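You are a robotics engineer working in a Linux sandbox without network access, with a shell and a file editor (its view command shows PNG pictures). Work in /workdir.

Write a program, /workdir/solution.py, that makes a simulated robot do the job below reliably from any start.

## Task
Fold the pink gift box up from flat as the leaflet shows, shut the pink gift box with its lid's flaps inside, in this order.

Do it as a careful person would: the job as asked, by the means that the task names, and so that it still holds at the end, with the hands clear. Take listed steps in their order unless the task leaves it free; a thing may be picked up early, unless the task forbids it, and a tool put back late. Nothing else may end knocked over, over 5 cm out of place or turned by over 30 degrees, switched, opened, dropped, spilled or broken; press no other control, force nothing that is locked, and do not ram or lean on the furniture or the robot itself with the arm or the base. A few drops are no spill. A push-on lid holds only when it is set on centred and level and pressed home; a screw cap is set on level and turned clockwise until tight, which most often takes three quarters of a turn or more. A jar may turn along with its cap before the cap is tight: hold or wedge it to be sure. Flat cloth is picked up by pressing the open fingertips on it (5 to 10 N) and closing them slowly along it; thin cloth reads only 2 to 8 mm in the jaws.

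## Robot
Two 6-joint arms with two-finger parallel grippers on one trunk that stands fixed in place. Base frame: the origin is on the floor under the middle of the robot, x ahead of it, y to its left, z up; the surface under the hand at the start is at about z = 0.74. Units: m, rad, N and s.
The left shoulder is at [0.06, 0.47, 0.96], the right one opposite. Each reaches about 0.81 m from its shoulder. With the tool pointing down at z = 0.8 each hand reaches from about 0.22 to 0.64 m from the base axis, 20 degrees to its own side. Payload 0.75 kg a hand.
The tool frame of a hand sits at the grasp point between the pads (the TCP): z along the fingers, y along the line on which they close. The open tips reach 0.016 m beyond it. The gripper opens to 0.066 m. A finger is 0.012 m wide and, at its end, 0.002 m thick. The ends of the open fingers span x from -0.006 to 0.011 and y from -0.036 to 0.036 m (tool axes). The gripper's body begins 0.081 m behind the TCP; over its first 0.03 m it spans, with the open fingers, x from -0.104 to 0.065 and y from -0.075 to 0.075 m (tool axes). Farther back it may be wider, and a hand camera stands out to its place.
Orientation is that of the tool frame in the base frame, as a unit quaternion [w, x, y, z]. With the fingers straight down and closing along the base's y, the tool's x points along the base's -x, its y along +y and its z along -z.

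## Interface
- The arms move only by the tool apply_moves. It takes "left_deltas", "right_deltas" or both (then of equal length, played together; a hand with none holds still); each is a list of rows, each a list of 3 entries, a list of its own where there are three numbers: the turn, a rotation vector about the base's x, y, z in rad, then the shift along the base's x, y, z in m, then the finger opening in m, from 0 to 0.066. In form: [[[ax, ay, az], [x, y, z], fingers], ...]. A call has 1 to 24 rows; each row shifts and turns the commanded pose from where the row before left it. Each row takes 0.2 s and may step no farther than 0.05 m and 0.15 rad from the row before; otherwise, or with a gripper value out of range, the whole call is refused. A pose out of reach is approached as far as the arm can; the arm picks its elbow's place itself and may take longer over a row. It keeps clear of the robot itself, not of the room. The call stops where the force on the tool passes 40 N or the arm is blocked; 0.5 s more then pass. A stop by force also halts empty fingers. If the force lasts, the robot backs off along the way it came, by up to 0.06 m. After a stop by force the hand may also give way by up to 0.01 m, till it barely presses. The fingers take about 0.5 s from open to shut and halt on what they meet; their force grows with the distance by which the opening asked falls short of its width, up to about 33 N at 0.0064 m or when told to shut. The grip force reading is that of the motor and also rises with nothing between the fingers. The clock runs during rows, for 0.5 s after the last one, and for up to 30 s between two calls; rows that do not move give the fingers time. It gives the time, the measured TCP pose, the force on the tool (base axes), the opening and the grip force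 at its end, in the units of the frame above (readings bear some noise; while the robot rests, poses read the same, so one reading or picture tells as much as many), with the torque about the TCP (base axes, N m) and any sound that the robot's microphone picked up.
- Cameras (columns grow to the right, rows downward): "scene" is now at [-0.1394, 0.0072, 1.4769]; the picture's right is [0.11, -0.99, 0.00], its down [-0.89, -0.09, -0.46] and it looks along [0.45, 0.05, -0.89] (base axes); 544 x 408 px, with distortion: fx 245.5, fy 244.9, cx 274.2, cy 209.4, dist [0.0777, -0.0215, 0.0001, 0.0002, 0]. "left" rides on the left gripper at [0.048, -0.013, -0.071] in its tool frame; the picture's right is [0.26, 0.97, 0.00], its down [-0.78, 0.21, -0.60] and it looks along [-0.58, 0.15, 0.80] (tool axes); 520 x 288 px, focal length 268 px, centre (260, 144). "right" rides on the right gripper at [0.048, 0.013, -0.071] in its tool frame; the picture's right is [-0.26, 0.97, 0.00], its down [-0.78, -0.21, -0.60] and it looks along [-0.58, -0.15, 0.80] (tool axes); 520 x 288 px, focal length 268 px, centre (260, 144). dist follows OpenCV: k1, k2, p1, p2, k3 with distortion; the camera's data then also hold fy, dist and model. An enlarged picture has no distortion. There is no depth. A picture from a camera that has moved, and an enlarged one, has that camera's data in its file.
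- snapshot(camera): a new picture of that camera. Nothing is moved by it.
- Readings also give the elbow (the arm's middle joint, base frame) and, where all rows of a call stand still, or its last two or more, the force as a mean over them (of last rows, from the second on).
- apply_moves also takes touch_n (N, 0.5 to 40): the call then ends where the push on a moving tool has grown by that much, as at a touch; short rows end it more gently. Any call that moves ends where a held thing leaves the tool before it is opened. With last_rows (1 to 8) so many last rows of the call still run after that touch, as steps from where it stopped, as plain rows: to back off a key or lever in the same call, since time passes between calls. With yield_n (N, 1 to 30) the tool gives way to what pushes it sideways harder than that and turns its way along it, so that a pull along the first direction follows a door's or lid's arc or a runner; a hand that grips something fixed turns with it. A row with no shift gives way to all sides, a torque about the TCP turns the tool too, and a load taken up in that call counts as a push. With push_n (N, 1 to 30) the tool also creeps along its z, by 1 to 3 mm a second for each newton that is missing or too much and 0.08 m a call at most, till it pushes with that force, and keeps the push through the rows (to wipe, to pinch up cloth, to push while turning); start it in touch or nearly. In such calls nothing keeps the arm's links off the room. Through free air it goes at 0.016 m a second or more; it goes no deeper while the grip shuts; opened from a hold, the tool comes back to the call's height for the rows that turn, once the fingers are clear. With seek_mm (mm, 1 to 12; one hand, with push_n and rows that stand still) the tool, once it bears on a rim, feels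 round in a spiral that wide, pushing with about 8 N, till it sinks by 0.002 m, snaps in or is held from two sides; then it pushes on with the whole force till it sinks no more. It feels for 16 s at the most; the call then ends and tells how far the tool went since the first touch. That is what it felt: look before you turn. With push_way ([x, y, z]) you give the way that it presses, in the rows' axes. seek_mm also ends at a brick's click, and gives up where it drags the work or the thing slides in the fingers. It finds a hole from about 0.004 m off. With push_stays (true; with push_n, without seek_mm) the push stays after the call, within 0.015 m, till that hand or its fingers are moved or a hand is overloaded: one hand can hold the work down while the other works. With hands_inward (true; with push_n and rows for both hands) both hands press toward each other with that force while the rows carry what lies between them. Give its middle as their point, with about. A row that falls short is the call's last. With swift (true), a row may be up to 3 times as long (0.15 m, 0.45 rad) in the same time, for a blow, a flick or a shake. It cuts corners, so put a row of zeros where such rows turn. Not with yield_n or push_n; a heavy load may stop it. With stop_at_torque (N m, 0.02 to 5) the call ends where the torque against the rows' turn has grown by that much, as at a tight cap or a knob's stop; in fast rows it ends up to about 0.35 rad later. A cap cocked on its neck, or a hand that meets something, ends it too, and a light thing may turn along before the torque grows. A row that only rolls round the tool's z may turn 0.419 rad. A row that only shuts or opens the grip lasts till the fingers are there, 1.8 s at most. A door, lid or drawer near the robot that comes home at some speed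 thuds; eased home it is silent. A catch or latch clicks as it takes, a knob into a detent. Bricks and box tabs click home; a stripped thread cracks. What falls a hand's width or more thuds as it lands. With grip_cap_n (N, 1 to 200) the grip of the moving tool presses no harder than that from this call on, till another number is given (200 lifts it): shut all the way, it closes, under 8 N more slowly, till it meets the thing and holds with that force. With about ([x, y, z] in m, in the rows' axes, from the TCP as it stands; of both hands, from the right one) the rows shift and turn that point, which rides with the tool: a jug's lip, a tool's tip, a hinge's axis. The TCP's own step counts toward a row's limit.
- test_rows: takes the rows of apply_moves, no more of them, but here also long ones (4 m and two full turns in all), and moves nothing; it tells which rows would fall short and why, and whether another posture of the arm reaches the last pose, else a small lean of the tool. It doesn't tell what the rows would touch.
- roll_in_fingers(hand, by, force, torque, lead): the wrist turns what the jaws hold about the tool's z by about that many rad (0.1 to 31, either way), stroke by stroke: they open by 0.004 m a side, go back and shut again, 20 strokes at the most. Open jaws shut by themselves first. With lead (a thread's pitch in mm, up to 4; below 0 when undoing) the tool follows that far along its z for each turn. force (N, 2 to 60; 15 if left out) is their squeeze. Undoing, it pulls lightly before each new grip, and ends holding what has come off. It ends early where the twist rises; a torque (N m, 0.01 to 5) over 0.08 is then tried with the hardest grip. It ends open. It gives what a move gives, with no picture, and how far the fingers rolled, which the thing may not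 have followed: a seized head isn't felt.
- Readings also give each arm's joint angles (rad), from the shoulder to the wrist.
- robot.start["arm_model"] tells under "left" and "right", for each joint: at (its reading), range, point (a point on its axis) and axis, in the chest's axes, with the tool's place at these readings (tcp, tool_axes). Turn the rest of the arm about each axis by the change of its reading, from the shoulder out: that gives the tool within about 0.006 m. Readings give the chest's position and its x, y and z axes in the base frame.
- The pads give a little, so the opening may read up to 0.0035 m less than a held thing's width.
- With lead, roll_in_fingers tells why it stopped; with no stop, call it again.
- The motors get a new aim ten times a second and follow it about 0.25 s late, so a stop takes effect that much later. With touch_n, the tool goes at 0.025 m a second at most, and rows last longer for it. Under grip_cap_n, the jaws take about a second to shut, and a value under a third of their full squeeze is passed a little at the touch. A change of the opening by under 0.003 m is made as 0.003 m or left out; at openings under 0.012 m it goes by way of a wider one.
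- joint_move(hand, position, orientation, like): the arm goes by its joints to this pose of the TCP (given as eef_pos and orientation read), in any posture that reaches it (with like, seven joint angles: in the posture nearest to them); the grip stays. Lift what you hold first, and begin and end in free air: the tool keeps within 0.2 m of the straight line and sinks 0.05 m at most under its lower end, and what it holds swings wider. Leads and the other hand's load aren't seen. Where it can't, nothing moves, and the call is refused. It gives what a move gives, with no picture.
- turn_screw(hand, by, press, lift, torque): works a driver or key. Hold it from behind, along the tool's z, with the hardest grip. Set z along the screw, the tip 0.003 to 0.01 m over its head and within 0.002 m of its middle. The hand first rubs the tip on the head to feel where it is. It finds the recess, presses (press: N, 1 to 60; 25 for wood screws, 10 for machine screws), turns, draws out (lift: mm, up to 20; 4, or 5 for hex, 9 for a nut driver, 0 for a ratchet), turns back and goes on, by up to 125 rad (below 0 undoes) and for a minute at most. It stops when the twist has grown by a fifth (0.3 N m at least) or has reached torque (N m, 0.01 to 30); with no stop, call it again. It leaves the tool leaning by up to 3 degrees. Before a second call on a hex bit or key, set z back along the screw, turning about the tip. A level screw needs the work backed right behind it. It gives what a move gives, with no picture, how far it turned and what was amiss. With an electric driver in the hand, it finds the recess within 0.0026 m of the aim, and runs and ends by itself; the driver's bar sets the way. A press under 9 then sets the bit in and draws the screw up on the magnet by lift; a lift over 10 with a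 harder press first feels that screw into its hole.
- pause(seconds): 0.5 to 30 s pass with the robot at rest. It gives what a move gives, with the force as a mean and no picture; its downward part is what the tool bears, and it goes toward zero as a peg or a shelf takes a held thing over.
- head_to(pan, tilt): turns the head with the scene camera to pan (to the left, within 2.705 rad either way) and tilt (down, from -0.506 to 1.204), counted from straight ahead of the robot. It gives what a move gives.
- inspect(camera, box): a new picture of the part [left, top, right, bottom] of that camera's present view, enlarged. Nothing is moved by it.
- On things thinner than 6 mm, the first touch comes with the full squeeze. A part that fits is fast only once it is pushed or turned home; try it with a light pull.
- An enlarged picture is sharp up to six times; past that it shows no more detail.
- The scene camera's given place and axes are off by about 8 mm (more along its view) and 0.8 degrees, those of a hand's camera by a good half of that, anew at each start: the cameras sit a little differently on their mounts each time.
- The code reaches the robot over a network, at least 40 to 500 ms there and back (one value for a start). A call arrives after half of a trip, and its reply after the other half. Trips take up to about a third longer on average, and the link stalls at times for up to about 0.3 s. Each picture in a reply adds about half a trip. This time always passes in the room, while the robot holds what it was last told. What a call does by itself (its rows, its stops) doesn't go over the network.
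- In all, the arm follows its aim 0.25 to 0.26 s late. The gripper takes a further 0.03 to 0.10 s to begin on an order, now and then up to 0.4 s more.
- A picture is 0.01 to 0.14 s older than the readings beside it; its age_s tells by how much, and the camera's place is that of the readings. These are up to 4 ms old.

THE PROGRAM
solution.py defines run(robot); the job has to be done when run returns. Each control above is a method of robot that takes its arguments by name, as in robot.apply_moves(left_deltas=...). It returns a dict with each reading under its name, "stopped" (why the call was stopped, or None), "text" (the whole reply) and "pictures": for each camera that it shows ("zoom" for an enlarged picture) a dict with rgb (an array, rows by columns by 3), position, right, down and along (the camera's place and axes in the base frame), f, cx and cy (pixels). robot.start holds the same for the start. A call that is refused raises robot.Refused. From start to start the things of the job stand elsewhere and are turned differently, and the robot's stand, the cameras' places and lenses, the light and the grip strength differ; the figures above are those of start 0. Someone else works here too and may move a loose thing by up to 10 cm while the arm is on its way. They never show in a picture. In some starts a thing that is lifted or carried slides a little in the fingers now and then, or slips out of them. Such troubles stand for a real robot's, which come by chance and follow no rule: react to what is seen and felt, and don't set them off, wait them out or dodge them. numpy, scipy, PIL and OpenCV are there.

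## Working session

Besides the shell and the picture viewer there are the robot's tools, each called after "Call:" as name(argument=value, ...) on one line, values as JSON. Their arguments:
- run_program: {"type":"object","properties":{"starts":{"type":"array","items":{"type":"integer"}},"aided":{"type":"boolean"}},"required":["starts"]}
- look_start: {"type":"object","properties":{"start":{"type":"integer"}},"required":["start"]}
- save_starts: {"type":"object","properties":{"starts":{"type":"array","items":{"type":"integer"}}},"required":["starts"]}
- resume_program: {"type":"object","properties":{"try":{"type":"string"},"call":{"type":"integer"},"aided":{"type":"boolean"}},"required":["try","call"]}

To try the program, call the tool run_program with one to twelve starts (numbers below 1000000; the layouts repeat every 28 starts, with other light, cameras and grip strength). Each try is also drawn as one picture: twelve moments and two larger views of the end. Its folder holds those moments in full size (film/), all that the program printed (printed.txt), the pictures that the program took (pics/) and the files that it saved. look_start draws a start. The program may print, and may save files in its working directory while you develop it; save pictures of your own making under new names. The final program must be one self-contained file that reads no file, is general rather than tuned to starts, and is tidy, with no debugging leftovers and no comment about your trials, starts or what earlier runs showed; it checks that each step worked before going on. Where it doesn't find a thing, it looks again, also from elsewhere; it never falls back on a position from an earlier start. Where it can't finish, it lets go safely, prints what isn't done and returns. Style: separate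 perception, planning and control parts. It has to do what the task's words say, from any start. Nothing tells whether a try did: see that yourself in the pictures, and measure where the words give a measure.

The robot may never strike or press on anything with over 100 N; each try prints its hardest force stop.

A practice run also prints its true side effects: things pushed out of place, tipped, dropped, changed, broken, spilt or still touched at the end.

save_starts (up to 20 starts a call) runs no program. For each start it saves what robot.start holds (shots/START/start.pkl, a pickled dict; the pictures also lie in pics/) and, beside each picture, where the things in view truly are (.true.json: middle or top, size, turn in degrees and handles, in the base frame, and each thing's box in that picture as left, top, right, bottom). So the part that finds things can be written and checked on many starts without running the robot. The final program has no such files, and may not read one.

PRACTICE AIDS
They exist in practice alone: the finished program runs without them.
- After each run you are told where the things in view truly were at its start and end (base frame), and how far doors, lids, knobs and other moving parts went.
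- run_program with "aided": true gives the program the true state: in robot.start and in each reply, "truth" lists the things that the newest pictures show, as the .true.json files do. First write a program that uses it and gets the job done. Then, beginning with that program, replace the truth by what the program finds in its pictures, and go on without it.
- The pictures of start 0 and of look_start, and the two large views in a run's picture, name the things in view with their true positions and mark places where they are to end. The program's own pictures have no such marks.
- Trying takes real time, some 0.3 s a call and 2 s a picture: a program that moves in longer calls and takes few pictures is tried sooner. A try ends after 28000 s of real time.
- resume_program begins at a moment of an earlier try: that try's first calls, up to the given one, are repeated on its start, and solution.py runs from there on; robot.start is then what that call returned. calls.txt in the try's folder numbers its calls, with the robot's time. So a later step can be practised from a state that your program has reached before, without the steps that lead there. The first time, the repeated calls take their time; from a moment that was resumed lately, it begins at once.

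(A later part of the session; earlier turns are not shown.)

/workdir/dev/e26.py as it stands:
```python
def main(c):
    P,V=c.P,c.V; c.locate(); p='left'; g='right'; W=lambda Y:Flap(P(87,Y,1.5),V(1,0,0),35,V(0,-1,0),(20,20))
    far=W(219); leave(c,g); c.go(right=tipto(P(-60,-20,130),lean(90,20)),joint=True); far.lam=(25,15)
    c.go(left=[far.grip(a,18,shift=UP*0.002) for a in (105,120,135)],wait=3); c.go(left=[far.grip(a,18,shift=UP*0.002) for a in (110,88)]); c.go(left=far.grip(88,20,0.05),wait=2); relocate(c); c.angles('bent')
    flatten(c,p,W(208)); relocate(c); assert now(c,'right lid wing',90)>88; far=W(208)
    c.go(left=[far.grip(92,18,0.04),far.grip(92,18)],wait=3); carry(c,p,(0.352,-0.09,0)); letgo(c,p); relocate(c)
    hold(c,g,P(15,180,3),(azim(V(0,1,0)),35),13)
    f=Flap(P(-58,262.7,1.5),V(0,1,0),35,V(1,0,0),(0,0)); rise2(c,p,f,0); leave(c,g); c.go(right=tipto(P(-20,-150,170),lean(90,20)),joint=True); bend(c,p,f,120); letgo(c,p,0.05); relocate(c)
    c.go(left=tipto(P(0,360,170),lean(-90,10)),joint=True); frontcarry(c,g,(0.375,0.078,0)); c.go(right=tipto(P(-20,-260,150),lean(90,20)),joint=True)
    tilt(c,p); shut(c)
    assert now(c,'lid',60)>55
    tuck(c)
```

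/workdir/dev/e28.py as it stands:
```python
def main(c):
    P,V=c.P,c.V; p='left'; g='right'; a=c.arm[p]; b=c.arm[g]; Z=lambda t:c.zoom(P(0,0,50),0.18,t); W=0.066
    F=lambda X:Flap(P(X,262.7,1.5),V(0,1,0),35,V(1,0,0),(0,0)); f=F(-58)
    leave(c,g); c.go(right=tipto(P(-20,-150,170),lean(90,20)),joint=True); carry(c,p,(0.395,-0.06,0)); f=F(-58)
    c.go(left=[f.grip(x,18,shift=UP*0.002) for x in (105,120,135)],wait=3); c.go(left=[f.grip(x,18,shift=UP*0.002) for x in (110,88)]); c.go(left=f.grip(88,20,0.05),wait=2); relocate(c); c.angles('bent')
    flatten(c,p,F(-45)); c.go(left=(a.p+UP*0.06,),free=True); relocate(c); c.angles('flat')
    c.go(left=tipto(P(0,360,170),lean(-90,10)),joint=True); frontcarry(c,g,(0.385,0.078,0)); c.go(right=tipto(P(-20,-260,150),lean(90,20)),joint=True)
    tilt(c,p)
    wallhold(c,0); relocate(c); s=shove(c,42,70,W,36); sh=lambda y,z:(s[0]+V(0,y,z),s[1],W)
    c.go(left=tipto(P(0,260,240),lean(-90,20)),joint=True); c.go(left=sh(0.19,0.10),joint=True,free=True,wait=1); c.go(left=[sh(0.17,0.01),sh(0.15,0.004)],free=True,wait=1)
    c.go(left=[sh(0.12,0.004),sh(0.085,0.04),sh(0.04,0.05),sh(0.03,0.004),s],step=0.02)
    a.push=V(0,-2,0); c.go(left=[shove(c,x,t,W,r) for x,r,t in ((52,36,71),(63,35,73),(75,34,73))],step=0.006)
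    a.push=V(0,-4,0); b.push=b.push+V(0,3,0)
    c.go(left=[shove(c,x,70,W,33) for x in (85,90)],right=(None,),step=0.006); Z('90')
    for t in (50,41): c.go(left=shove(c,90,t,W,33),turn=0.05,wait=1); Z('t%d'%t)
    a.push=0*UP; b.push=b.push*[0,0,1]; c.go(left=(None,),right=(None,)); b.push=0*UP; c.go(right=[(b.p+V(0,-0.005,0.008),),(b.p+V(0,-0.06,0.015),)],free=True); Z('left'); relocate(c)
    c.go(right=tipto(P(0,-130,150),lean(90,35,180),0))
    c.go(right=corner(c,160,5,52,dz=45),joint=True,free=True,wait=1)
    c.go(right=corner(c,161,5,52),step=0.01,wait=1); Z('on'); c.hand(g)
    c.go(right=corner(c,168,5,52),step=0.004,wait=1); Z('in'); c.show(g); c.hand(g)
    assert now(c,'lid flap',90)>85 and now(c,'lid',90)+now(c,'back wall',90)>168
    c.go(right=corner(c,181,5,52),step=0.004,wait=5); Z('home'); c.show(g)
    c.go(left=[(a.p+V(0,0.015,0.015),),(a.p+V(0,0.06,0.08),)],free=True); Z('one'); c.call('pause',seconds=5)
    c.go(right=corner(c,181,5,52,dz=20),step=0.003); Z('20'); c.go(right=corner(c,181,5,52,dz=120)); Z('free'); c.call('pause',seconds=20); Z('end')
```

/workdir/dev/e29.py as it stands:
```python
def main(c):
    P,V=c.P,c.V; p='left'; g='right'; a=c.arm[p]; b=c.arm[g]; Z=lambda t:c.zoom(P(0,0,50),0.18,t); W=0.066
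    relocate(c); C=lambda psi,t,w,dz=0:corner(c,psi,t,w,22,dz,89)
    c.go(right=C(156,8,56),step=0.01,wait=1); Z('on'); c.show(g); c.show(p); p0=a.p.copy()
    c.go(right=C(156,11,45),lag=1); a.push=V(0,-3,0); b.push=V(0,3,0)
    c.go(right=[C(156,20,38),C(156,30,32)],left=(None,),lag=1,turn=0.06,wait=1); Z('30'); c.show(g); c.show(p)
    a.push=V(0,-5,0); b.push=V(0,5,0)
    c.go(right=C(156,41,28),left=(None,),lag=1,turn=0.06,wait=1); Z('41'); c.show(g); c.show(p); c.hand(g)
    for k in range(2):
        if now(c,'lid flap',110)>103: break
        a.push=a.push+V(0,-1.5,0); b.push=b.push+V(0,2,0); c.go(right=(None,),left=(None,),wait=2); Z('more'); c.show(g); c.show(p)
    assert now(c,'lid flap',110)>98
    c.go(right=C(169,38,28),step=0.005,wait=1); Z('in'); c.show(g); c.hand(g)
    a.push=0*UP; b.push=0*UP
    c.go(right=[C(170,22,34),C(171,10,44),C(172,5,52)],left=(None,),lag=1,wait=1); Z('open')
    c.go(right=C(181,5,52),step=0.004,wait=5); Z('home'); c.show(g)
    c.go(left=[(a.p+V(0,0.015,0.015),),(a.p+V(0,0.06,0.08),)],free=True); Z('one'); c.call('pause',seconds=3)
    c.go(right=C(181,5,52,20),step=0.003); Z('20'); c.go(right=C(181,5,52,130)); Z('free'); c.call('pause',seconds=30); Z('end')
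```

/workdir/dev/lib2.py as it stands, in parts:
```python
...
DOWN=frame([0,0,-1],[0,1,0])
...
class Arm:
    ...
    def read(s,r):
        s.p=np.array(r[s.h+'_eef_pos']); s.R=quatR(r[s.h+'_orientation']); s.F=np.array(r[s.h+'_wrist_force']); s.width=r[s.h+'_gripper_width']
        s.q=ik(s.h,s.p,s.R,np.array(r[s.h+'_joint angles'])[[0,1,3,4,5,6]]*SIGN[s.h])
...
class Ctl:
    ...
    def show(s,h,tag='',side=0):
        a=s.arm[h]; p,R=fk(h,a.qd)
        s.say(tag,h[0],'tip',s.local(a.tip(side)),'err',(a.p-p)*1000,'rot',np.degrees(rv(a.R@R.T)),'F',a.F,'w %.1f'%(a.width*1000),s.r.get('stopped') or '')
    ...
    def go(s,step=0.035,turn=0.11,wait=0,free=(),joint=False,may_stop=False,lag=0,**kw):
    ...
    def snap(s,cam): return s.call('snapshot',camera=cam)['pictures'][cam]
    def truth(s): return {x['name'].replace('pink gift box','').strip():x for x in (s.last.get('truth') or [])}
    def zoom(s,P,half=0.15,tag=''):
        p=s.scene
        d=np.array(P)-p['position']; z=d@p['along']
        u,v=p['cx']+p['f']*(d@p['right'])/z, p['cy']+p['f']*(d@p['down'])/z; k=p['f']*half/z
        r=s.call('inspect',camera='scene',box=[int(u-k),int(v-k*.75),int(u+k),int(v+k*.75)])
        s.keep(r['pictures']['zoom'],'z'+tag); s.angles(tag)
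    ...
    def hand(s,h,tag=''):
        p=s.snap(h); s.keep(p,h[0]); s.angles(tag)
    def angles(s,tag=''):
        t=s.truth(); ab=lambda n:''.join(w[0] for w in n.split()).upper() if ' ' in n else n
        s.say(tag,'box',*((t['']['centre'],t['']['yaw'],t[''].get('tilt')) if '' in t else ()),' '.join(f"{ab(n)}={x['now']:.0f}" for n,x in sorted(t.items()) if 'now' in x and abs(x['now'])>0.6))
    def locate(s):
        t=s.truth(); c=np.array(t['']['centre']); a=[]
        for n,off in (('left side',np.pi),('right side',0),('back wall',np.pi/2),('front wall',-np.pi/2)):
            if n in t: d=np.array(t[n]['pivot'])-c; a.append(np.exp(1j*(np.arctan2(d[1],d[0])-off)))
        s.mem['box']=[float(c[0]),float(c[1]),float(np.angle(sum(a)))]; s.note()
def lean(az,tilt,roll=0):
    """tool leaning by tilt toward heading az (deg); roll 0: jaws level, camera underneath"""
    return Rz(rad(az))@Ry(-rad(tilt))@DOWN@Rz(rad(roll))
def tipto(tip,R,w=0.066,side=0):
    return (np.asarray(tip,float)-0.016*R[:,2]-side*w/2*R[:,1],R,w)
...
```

View /tmp/m.png

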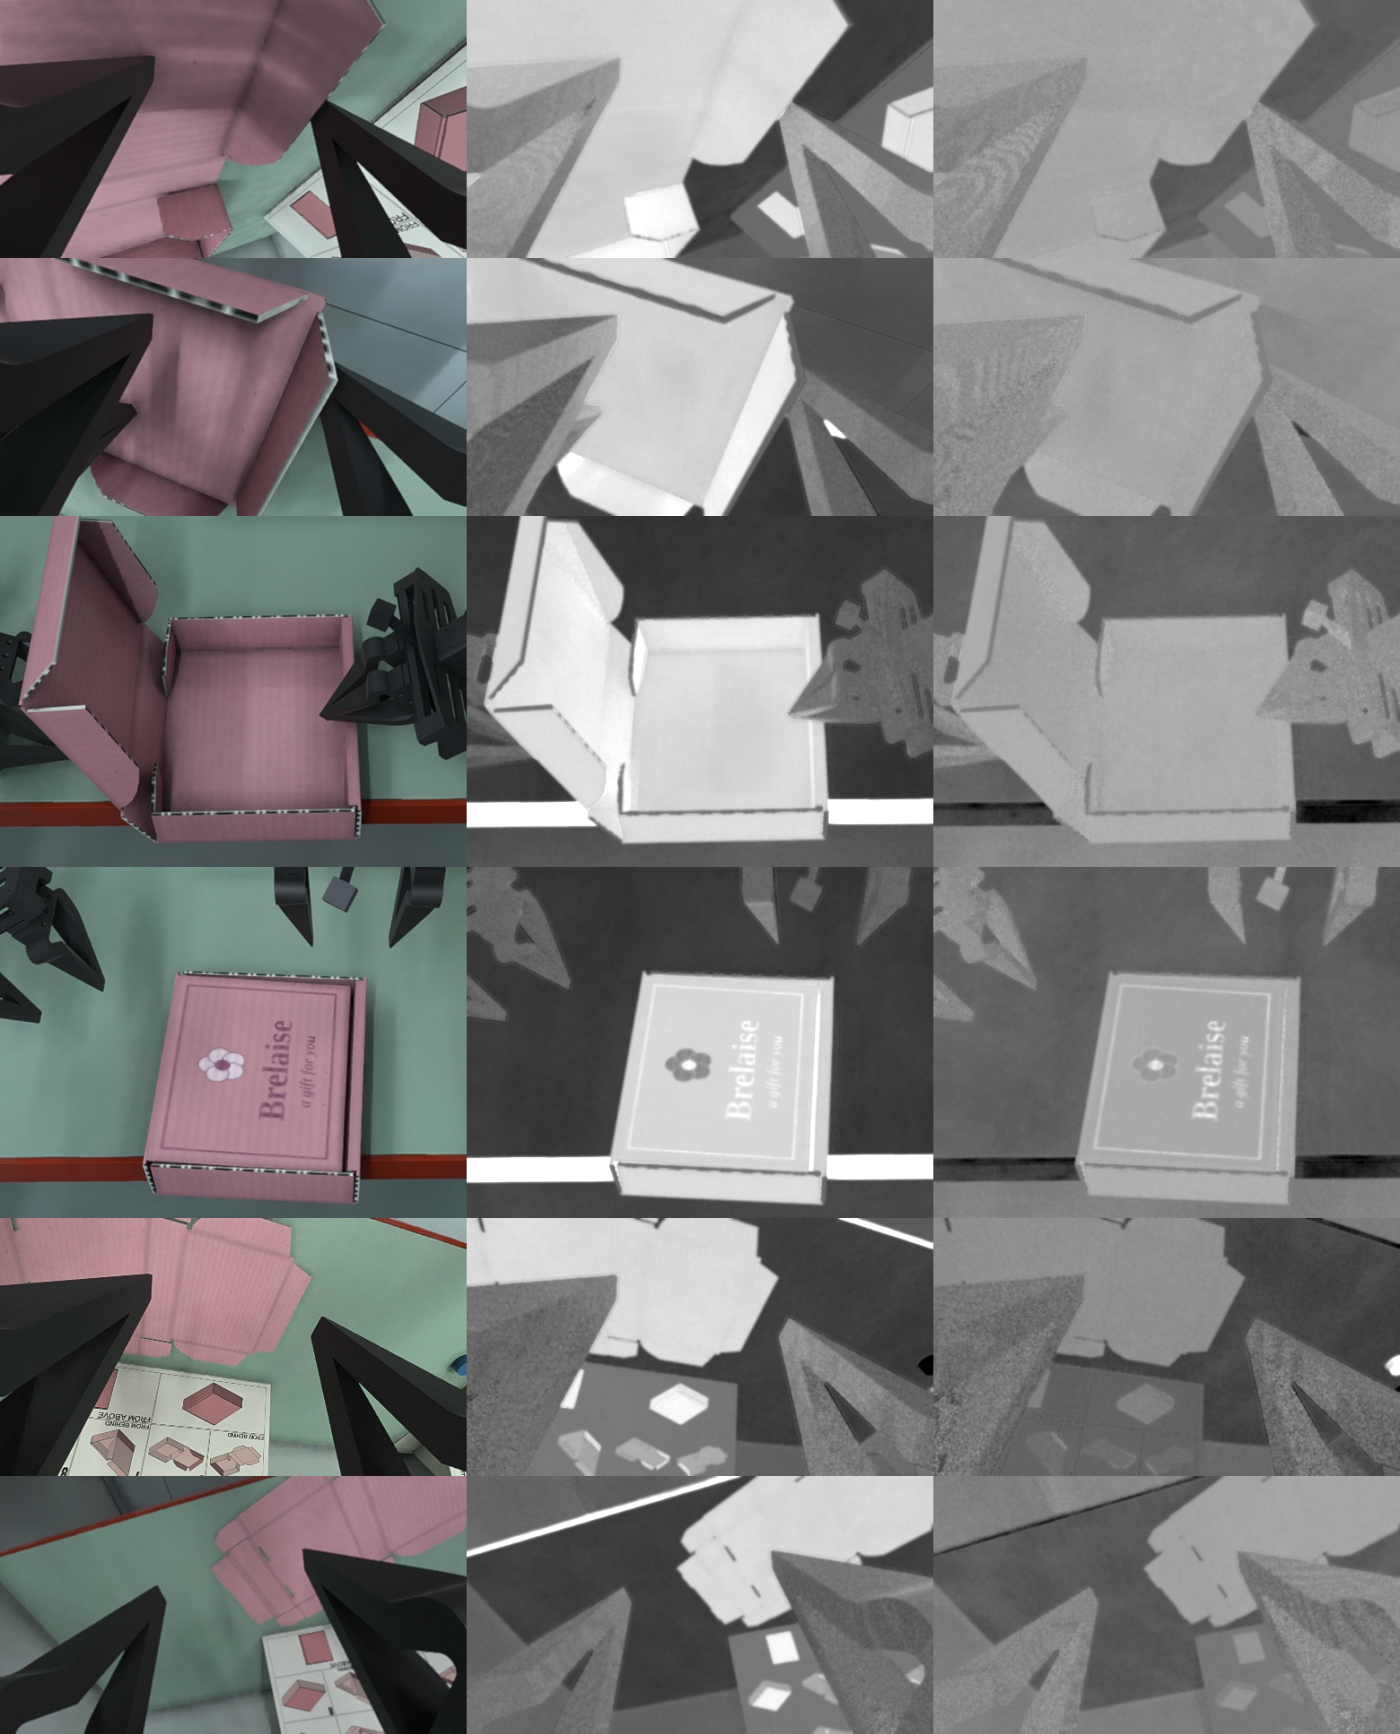

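```bash
mkdir -p /workdir/src && cd /workdir && cat > src/a_geometry.py <<'EOF'
import re
from collections import namedtuple

import cv2
import numpy as np
from scipy.ndimage import map_coordinates
from scipy.spatial.transform import Rotation

# ======================================================================== geometry

EX, EY, UP = np.eye(3)
TABLE_Z = 740.0


def sin(degrees):
    return np.sin(np.radians(degrees))


def cos(degrees):
    return np.cos(np.radians(degrees))


def heading(v):
    return np.degrees(np.arctan2(v[1], v[0]))


def length(v):
    return float(np.linalg.norm(v))


def turn(axis, degrees):
    """Rotation matrix about a unit axis."""
    x, y, z = axis
    k = np.array([[0, -z, y], [z, 0, -x], [-y, x, 0]])
    return np.eye(3) + sin(degrees) * k + (1 - cos(degrees)) * k @ k


def to_vector(rotation):
    return Rotation.from_matrix(rotation).as_rotvec()


def from_vector(vector):
    return Rotation.from_rotvec(np.array(vector, float)).as_matrix()


class Frame:
    """A rigid placement. Calling it maps a point from its own axes to those it stands in."""

    def __init__(self, origin=(0, 0, 0), axes=np.eye(3)):
        self.origin, self.axes = np.array(origin, float), np.array(axes, float)

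    @classmethod
    def on_table(cls, x, y, yaw):
        return cls((x, y, TABLE_Z), turn(UP, yaw))

    @classmethod
    def about(cls, point, axis, degrees):
        rotation = turn(axis, degrees)
        return cls(point - rotation @ point, rotation)

    def __call__(self, point):
        return np.asarray(point, float) @ self.axes.T + self.origin

    def __matmul__(self, other):
        return Frame(self(other.origin), self.axes @ other.axes)

    def inverse(self):
        return Frame(-self.origin @ self.axes, self.axes.T)

    def shifted(self, by):
        return Frame(self.origin + by, self.axes)

    @property
    def yaw(self):
        return heading(self.axes[:, 0])


# ======================================================================== the blank
# Box axes: origin under the middle of the base, Y toward the lid, X away from the robot.

CARD = 3.0
HALF_X, HALF_Y, WALL = 91.5, 76.6, 43.0
EAR_Y, LID_X, LID_LENGTH, FLAP = 73.2, 87.0, 143.1, 35.0
LID_START = HALF_Y + WALL
LID_END = LID_START + LID_LENGTH


class Panel:
    """A convex piece of card. Its outline, on the flat blank, begins with its own crease."""

    def __init__(self, name, parent, outline, creases=(0,)):
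        self.name, self.parent = name, parent
        corners = np.c_[np.array(outline, float), np.zeros(len(outline))]
        sides = np.roll(corners, -1, 0) - corners
        ways = sides / np.linalg.norm(sides, axis=1)[:, None]
        normals = np.cross(ways, UP)
        normals *= np.sign(normals[0] @ (corners[0] - corners.mean(0)))
        self.hinge, self.axis = corners[0] + UP * CARD / 2, np.cross(UP, normals[0])
        self.planes = np.vstack([normals, UP, -UP])
        self.offsets = np.r_[(normals * corners).sum(1), CARD, 0]
        self.pink = np.array([k in creases for k in range(len(corners))] + [True, True])
        marks = [(corner + side * (k + 0.5) / n + UP * z, way)
                 for corner, side, way in zip(corners, sides, ways)
                 for n in [max(1, round(length(side) / 5))] for k in range(n) for z in (0, CARD)]
        self.marks, self.ways = (np.array(column) for column in zip(*marks))


def blank_panels():
    def band(x0, y0, x1, y1):
        return [(-x0, y0), (x0, y0), (x1, y1), (-x1, y1)]

    panels = [
        Panel('base', None, band(HALF_X, -HALF_Y, HALF_X, HALF_Y), (0, 1, 2, 3)),
        Panel('front wall', 'base', band(93, -HALF_Y, 93, -119.6), (0, 2)),
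        Panel('wall top', 'front wall', band(90, -119.6, 90, -126.4), (0, 2)),
        Panel('inner wall', 'wall top', band(90, -126.4, 87, -167)),
        Panel('back wall', 'base', band(91, HALF_Y, 91, LID_START), (0, 2)),
        Panel('lid', 'back wall', band(LID_X, LID_START, LID_X, LID_END), (0, 1, 2, 3)),
        Panel('flap', 'lid', band(80.5, LID_END, 69, LID_END + FLAP))]
    for which, sign in (('near', -1), ('far', 1)):
        def placed(*outline):
            return [(sign * x, y) for x, y in outline]

        side = which + ' side'
        panels += [
            Panel(side, 'base', placed((HALF_X, -EAR_Y), (HALF_X, EAR_Y), (134.8, EAR_Y),
                                       (134.8, -EAR_Y)), (0, 1, 3)),
            Panel(which + ' front ear', side, placed((94.5, -EAR_Y), (133, -EAR_Y), (133, -109),
                                                     (122, -129.5), (94.5, -129.5))),
            Panel(which + ' back ear', side, placed((94.5, EAR_Y), (133, EAR_Y), (133, 105),
                                                    (122, 123.7), (94.5, 123.7))),
            Panel(which + ' wing', 'lid', placed((LID_X, 127), (LID_X, 256), (122, 243), (122, 164),
                                                 (107, 139), (97, 130)))]
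    return panels


PANELS = blank_panels()
FLAT = {panel.name: 0.0 for panel in PANELS}


def unfold(place, folds):
    """The frame of each panel, for a box at this place with these crease angles."""
    frames = {None: place}
    for panel in PANELS:
        frames[panel.name] = frames[panel.parent] @ Frame.about(panel.hinge, panel.axis, folds[panel.name])
    return frames
EOF
cat > src/b_vision.py <<'EOF'


# ======================================================================== perception

def disc(radius):
    return cv2.getStructuringElement(cv2.MORPH_ELLIPSE, (2 * radius + 1, 2 * radius + 1))


def sample(image, pixels):
    return map_coordinates(image, [pixels[..., 1], pixels[..., 0]], order=1, mode='nearest')


class View:
    """A picture, sorted into pink card, the table's red rim and the robot's dark body."""

    def __init__(self, picture, camera):
        self.camera, self.focal = camera, picture['f']
        self.centre = np.array([picture['cx'], picture['cy']]) - 0.5
        rgb = cv2.GaussianBlur(picture['rgb'].astype(np.float32), (0, 0), 0.7)
        self.size = np.array(rgb.shape[1::-1])
        self.grey = rgb.mean(2)
        red, blue = ((rgb[..., k] - rgb[..., 1]) / (self.grey + 10) for k in (0, 2))
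        self.rim = (red > 0.5) & (blue < 0.02)
        beside_rim = cv2.dilate(self.rim.astype(np.uint8), disc(2)) > 0
        sure = (red > 0.17) & ~beside_rim & (self.grey > 60)
        level = np.percentile(red[sure], 30) if sure.sum() > 300 else 0.27
        self.card = np.clip((red - level) / 0.26 + 1.04, 0, 1) * ~beside_rim
        dark = (self.grey < 0.5 * np.percentile(self.grey, 85)) & (self.card < 0.7) & (red > level - 0.42) & ~beside_rim
        self.body = cv2.morphologyEx(dark.astype(np.uint8), cv2.MORPH_OPEN, disc(4))
        hidden = cv2.dilate(cv2.morphologyEx(self.body, cv2.MORPH_CLOSE, disc(5)), disc(4))
        hidden[[0, 1, -2, -1]] = hidden[:, [0, 1, -2, -1]] = 1
        self.hidden = hidden.astype(np.float32)

    def project(self, points):
        seen = self.camera.inverse()(points)
        return self.centre + self.focal * seen[..., :2] / np.maximum(seen[..., 2:], 1)

    def rays(self, pixels):
        flat = (pixels - self.centre) / self.focal
        return np.c_[flat, np.ones(len(flat))] @ self.camera.axes.T

    def on_level(self, pixels, z):
        rays = self.rays(pixels)
        return self.camera.origin + rays * ((z - self.camera.origin[2]) / rays[:, 2:])


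MARKS = np.vstack([panel.marks for panel in PANELS])
MARK_WAYS = np.vstack([panel.ways for panel in PANELS])
MARK_PANEL = np.concatenate([[k] * len(panel.marks) for k, panel in enumerate(PANELS)])
Outline = namedtuple('Outline', 'marks pixels inward weight')
Fit = namedtuple('Fit', 'place folds matched share spread')


def mark_points(frames, marks, shift=0.0):
    axes = np.array([frames[panel.name].axes for panel in PANELS])[MARK_PANEL[marks]]
    origins = np.array([frames[panel.name].origin for panel in PANELS])[MARK_PANEL[marks]]
    return np.einsum('nij,nj->ni', axes, MARKS[marks] + shift * MARK_WAYS[marks]) + origins


def cast(view, frames, pixels):
    """For each pixel: whether the modelled box shows a pink face there, and how far off."""
    rays = view.rays(pixels)
    depth, pink = np.full(len(rays), np.inf), np.zeros(len(rays), bool)
    for panel in PANELS:
        frame = frames[panel.name]
        planes = panel.planes @ frame.axes.T
        rate = planes @ rays.T + 1e-12
        reach = (panel.offsets - planes @ (view.camera.origin - frame.origin))[:, None] / rate
        entries = np.where(rate < 0, reach, -np.inf)
        entry = entries.max(0)
        hit = (entry < np.where(rate > 0, reach, np.inf).min(0)) & (entry > 0) & (entry < depth)
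        depth[hit], pink[hit] = entry[hit], panel.pink[entries[:, hit].argmax(0)]
    return pink, depth


def outline(view, place, folds):
    """The model's borders of pink that this view should show."""
    frames, marks = unfold(place, folds), np.arange(len(MARKS))
    points = mark_points(frames, marks)
    pixels, depth = view.project(points), view.camera.inverse()(points)[:, 2]
    keep = (depth > 30) & (sample(view.hidden, pixels) < 0.5)
    marks, pixels, depth = marks[keep], pixels[keep], depth[keep]
    along = view.project(mark_points(frames, marks, 1.0)) - pixels
    scale = np.linalg.norm(along, axis=1) + 1e-9
    across = along[:, ::-1] * [-1, 1] / scale[:, None]
    pink, far = (v.reshape(2, -1) for v in
                 cast(view, frames, np.vstack([pixels + 1.2 * across, pixels - 1.2 * across])))
    keep = (pink[0] != pink[1]) & (far.min(0) > depth - 6)
    inward = across * np.where(pink[0], 1, -1)[:, None]
    return Outline(marks[keep], pixels[keep], inward[keep], np.minimum(scale * 5 / 6, 1.5)[keep])


def border_offsets(view, edge, reach):
    """How far inward of each modelled border the nearest seen one lies (inf where none does)."""
    steps = np.arange(-reach - 2, reach + 3)
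    probes = edge.pixels[:, None] + steps[:, None] * edge.inward[:, None]
    card = sample(view.card, probes)
    before, after = card[:, :-1], card[:, 1:]
    crossing = (before < 0.6) & (after >= 0.6) & (sample(view.hidden, probes)[:, 1:] < 0.5)
    where = np.where(crossing, steps[:-1] + (0.6 - before) / np.maximum(after - before, 1e-6), np.inf)
    nearest = where[np.arange(len(where)), np.abs(where).argmin(1)]
    return np.where(np.abs(nearest) <= reach, nearest, np.inf)


def agreement(view, place, folds):
    """Borders that the picture bears out, less those that it lacks."""
    edge = outline(view, place, folds)
    return float(edge.weight @ (np.exp(-(border_offsets(view, edge, 6) / 3.5) ** 2) - 0.4))


def refine(view, place, folds, place_doubt, fold_doubt, reaches=(12, 8, 5, 3, 3)):
    """Least-squares fit of the box's place and of the named creases to the borders in a view.

    place_doubt: expected errors of the shift (mm) and turn (degrees), in the box's axes.
    """
    names = list(fold_doubt)
    doubt = np.r_[place_doubt, [fold_doubt[name] for name in names]]
    pivot = Frame(place.inverse()(view.on_level(view.size[None] / 2, place.origin[2])[0]).clip(-90, 200))

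    def state(x):
        x = x * doubt
        moved = place @ pivot @ Frame(x[:3], from_vector(np.radians(x[3:6]))) @ pivot.inverse()
        return moved, {**folds, **{name: folds[name] + d for name, d in zip(names, x[6:])}}

    x, unit = np.zeros(len(doubt)), np.eye(len(doubt))
    for reach in reaches:
        edge = outline(view, *state(x))
        offsets = border_offsets(view, edge, reach)
        found = np.isfinite(offsets)
        marks, inward, miss = edge.marks[found], edge.inward[found], offsets[found]
        moves = [view.project(mark_points(unfold(*state(x + 1e-3 * d)), marks)) - edge.pixels[found] for d in unit]
        slope = 1e3 * np.einsum('kni,ni->nk', np.array(moves), inward)
        step, soft = np.zeros(len(x)), float(reach)
        for _ in range(6):
            weight = edge.weight[found] / (1 + ((miss - slope @ step) / soft) ** 2) ** 2 / 6
            normal = slope.T * weight @ slope + unit
            step = np.linalg.solve(normal, slope.T @ (weight * miss) - x)
            soft = max(soft / 1.6, reach / 4, 1.2)
        x = x + step
    good = np.abs(miss - slope @ step) < 1.8
    matched = float(edge.weight[found][good].sum())
    spread = np.sqrt(np.diag(np.linalg.inv(normal))) * doubt
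    return Fit(*state(x), matched, matched / max(edge.weight.sum(), 1), dict(zip([*'xyzabc', *names], spread)))
EOF
cat > dev/vt.py <<'EOF'
import pickle,glob,json,sys,time
exec(open('/workdir/src/a_geometry.py').read()); exec(open('/workdir/src/b_vision.py').read())
np.set_printoptions(precision=1,suppress=True,linewidth=200)
NAMES={'left side':'near side','right side':'far side','left front ear':'near front ear','right front ear':'far front ear','left back ear':'near back ear','right back ear':'far back ear','left lid wing':'near wing','right lid wing':'far wing','lid flap':'flap'}
def cam(p): return Frame(np.array(p['position'])*1000,Rotation.from_matrix(np.c_[p['right'],p['down'],p['along']]).as_matrix())
def true_state(T,folds=None):
    t={x['name'].replace('pink gift box','').strip():x for x in T if x['name'].startswith('pink gift box')}; f=dict(folds or FLAT)
    for n,x in t.items():
        if 'now' in x: f[NAMES.get(n,n)]=x['now']
    if '' not in t: return None,f
    c=np.array(t['']['centre'])*1000; a=[]
    for n,off in (('left side',np.pi),('right side',0),('back wall',np.pi/2),('front wall',-np.pi/2)):
        if n in t: d=np.array(t[n]['pivot'])*1000-c; a.append(np.exp(1j*(np.arctan2(d[1],d[0])-off)))
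    return Frame.on_table(c[0],c[1],np.degrees(np.angle(sum(a))) if a else t['']['yaw']),f
def draw(p,v,place,folds,k=2):
    im=cv2.resize(np.ascontiguousarray(p['rgb']),None,fx=k,fy=k,interpolation=cv2.INTER_CUBIC); m=cv2.resize(v.hidden,None,fx=k,fy=k)>0.5; im[m]=im[m]//2+np.array([0,0,60],np.uint8)
    e=outline(v,place,folds); o=border_offsets(v,e,3)
    for px,d in zip(e.pixels,o): cv2.circle(im,tuple(int(round(x)) for x in ((px+0.5)*k-0.5)*16),int(0.9*k*16),(0,255,0) if abs(d)<1 else (255,255,0) if abs(d)<2 else (255,0,0),-1,cv2.LINE_AA,4)
    return im
def sheet(ims,cols,W=1500,fn='/tmp/m.png'):
    w=W//cols; ims=[cv2.resize(i,(w,int(w*i.shape[0]/i.shape[1])),interpolation=cv2.INTER_AREA) for i in ims]; rows=[]
    for k in range(0,len(ims),cols):
        r=ims[k:k+cols]; h=max(i.shape[0] for i in r); r=np.hstack([np.pad(i,((0,h-i.shape[0]),(0,0),(0,0))) for i in r]); rows.append(np.pad(r,((0,0),(0,w*cols-r.shape[1]),(0,0))))
    cv2.imwrite(fn,np.vstack(rows)[...,::-1])
def start(i):
    s=pickle.load(open(f'/workdir/shots/{i}/start.pkl','rb')); j=json.load(open(glob.glob(f'/workdir/shots/{i}/pics/*scene*.true.json')[0]))
    return s,true_state(j if isinstance(j,list) else j['things'])[0]
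def log(run): return pickle.load(open(glob.glob(f'/workdir/runs/{run}_start*/log.pkl')[0],'rb'))
EOF
cat > dev/v1.py <<'EOF'
exec(open('/workdir/dev/vt.py').read())
ims=[]
for i in range(20):
    s,B=start(i); line=f'{i:2d}'
    for h in ('left','right'):
        p=s['pictures'][h]; v=View(p,cam(p)); t0=time.time()
        f=refine(v,B,FLAT,(15,15,8,4,4,4),{},(30,30,20,12,8,5,3,3))
        E=B@f.place.inverse(); tcp=np.array(s[h+'_eef_pos'])*1000
        line+=f' | {h[0]} n{f.matched:4.0f} {f.share:.2f} tcp {E(tcp)-tcp} rot {np.degrees(to_vector(E.axes))}'
        if i in (0,6,10): ims.append(draw(p,v,f.place,f.folds))
    print(line)
print(time.time()-t0); sheet(ims,2)
EOF
python3 dev/v1.py
```

```text
 0 | l n 145 0.79 tcp [ 2.9 -2.1 -4. ] rot [ 1.  -3.3  0.4] | r n  55 0.66 tcp [  7.4 -12.    4.8] rot [-1.8  2.   1. ]
 1 | l n 191 0.75 tcp [-6.4  6.3  0.4] rot [1.4 2.3 1.1] | r n  85 0.66 tcp [-7.3  0.4 -5.2] rot [ 0.2 -2.5  3.1]
 2 | l n 188 0.92 tcp [-6.4 -4.3  4. ] rot [-2.5  1.4 -1.2] | r n 111 1.00 tcp [1.1 4.9 2.7] rot [ 1.7  0.7 -0.1]
 3 | l n 159 0.78 tcp [-4.1  0.5  1.2] rot [-1.3  0.9 -1.7] | r n  89 0.76 tcp [-5.4 12.3  4.3] rot [ 0.6 -0.9  0.6]
 4 | l n 210 0.83 tcp [-3.2 -2.2  1.4] rot [ 0.1 -2.3  0.8] | r n 206 0.91 tcp [-3.6 -6.1 -0. ] rot [ 0.1  0.8 -1.6]
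 5 | l n 189 0.83 tcp [-17.5  -6.4   7.2] rot [-4.2 -0.9  0.1] | r n  79 0.86 tcp [15.7  8.2  6.2] rot [-1.2  0.1  3.2]
 6 | l n 131 0.87 tcp [ 5.5  1.  -4.4] rot [ 2.2 -3.1  0. ] | r n  78 0.72 tcp [  3.3 -15.7   1.2] rot [-2.3 -3.5  4.3]
 7 | l n 174 0.75 tcp [-0.7 -3.5 -6.4] rot [-0.6 -2.3  0.3] | r n  78 0.76 tcp [-2.6  0.1  1.1] rot [ 0.4  0.4 -2.3]
 8 | l n 114 0.96 tcp [13.1  1.5  0.7] rot [ 3.4 -3.6 -4.4] | r n 196 0.91 tcp [-8.8 -4.   3.7] rot [ 0.2  1.9 -0.8]
 9 | l n  78 1.00 tcp [10.   6.8  3.2] rot [ 1.9 -1.4 -1.2] | r n  65 0.71 tcp [-7.4 11.  -2.4] rot [ 1.2 -0.1 -3.5]
10 | l n 101 0.83 tcp [-3.4  0.7 -2.6] rot [-1.3  0.2 -0.1] | r n 139 0.86 tcp [-18.   -2.7   2.6] rot [ 3.8 -0.4  0.1]
11 | l n 115 0.89 tcp [ 5.2 -0.5 -5.8] rot [ 1.5 -1.5  0.5] | r n  62 0.75 tcp [-3.7  5.6 -1.4] rot [ 0.8 -0.  -0.7]
12 | l n 130 0.89 tcp [11.  -7.2 -4. ] rot [-0.7 -2.2  3.1] | r n  88 0.67 tcp [ -2.3 -11.5  -1.4] rot [ 0.3  2.6 -2.9]
13 | l n 102 0.84 tcp [-5.3  2.  -3.3] rot [-1.4 -0.3 -1.9] | r n 118 0.84 tcp [2.2 9.  4. ] rot [ 2.4  5.5 -4.6]
14 | l n 176 0.84 tcp [-5.4 -2.7  1.3] rot [-1.   1.6  4.7] | r n  99 0.79 tcp [ 19.5 -13.2   2.8] rot [-1.6  3.5 -0.4]
15 | l n 226 0.90 tcp [-8.4  0.8 -1.1] rot [-3.4  3.   0.5] | r n  82 0.56 tcp [-7.4 -0.9 -6.2] rot [-1.  -3.5 -0.1]
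16 | l n 175 0.90 tcp [-1.   5.5  0.5] rot [0.6 0.  2.6] | r n  79 0.82 tcp [31.5  5.4  8. ] rot [-1.9  0.5  4.3]
17 | l n  31 0.47 tcp [ 6.4 18.2  1.1] rot [-0.   0.4  0.6] | r n 191 0.77 tcp [-5.4 -9.2  4.6] rot [-0.1  2.1  0.4]
18 | l n 244 0.84 tcp [-2.8  8.3  0.5] rot [ 0.5  1.6 -4.4] | r n  54 0.66 tcp [ 2.2  7.  -3.2] rot [ 2.5 -0.8 -2.5]
19 | l n 164 0.82 tcp [-1.6  2.2  2.1] rot [-2.9  1.8 -0.6] | r n  82 0.84 tcp [ 0.7 14.   2.5] rot [0.1 1.1 2.5]
0.042972564697265625
```

View /tmp/m.png

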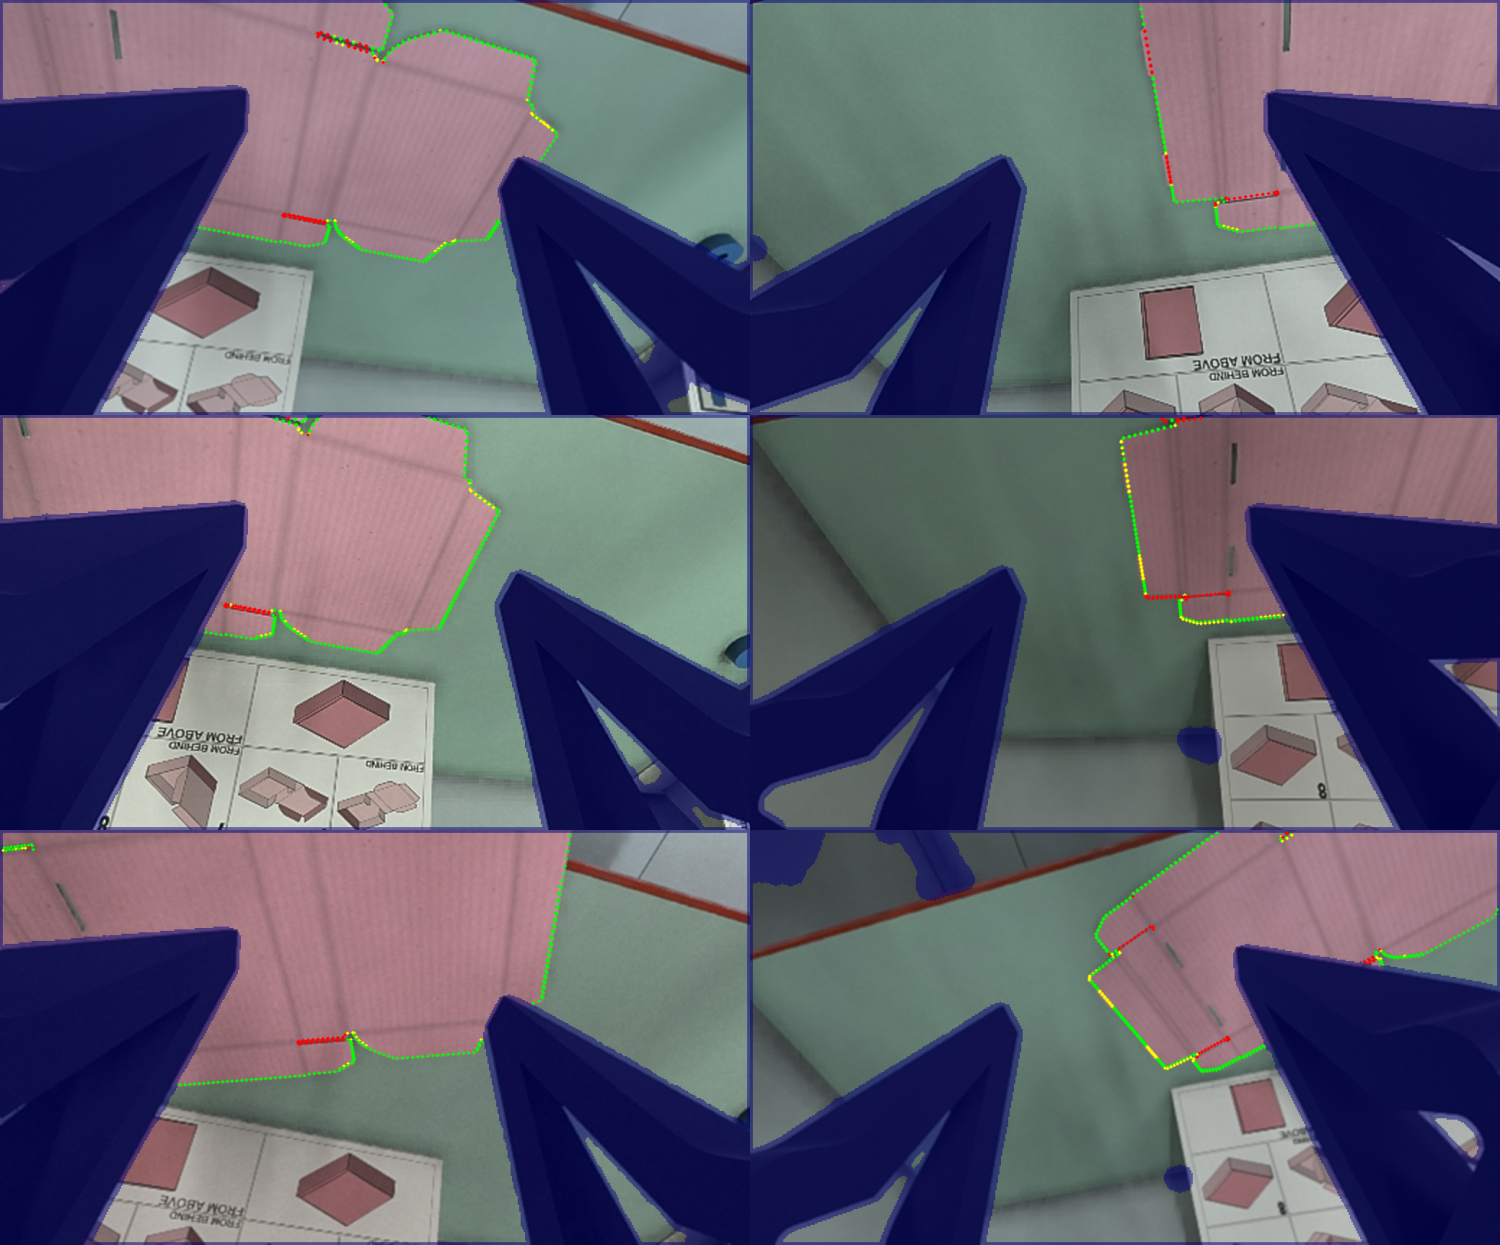

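```bash
cd /workdir && cat > dev/e30.py <<'EOF'
def main(c):
    P,V=c.P,c.V
    c.go(left=tipto([0.36,0.36,0.92],DOWN),right=tipto([0.36,-0.36,0.92],DOWN),joint=True,free=True,wait=1)
    c.scene=c.snap('scene'); c.zoom(P(0,65,0),0.29,'all')
    for X,Y in ((-70,-100),(70,-100),(-70,70),(70,70),(-70,225),(70,225)): c.zoom(P(X,Y,0),0.115,'tile')
    for h,s in (('left',1),('right',-1)):
        for x,y,z,az,t,roll in ((.36,.15,.08,90,0,0),(.36,.15,.08,0,0,0),(.36,.15,.08,180,0,0),(.36,.03,.08,90,20,0),(.36,.03,.08,90,40,0),(.36,.03,.1,90,55,180),(.36,.06,.08,90,20,180),(.38,.1,.08,90,30,90),(.38,.1,.08,90,30,-90),(.38,.15,.1,90,65,90),(.38,.15,.1,90,65,-90),(.5,.07,.08,90,30,0),(.5,.07,.08,60,30,0),(.5,.12,.08,90,20,180),(.44,.12,.07,0,-25,0),(.36,.15,.08,90,0,0)):
            try: c.go(**{h:tipto([x,s*y,0.74+z],lean(-s*az,t,roll))},joint=True,free=True,wait=2)
            except ValueError as e: continue
            c.hand(h)
        for w in (0.03,0.0): c.go(**{h:(None,None,w)},wait=3); c.hand(h)
        c.go(**{h:tipto([0.36,s*0.36,0.92],DOWN)},joint=True,free=True)
EOF
dev/b e30; tail -2 /tmp/mock/out.txt
```

```text
ok 43 lines t=182 {'left': [0.589, 0.549], 'right': [0.589, 0.549]} near singular: [('lfar', 47), ('rfar', 91)]
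96  box [0.471, 0.002, 0.741] -1.0 0 
98  box [0.471, 0.002, 0.741] -1.0 0 
```

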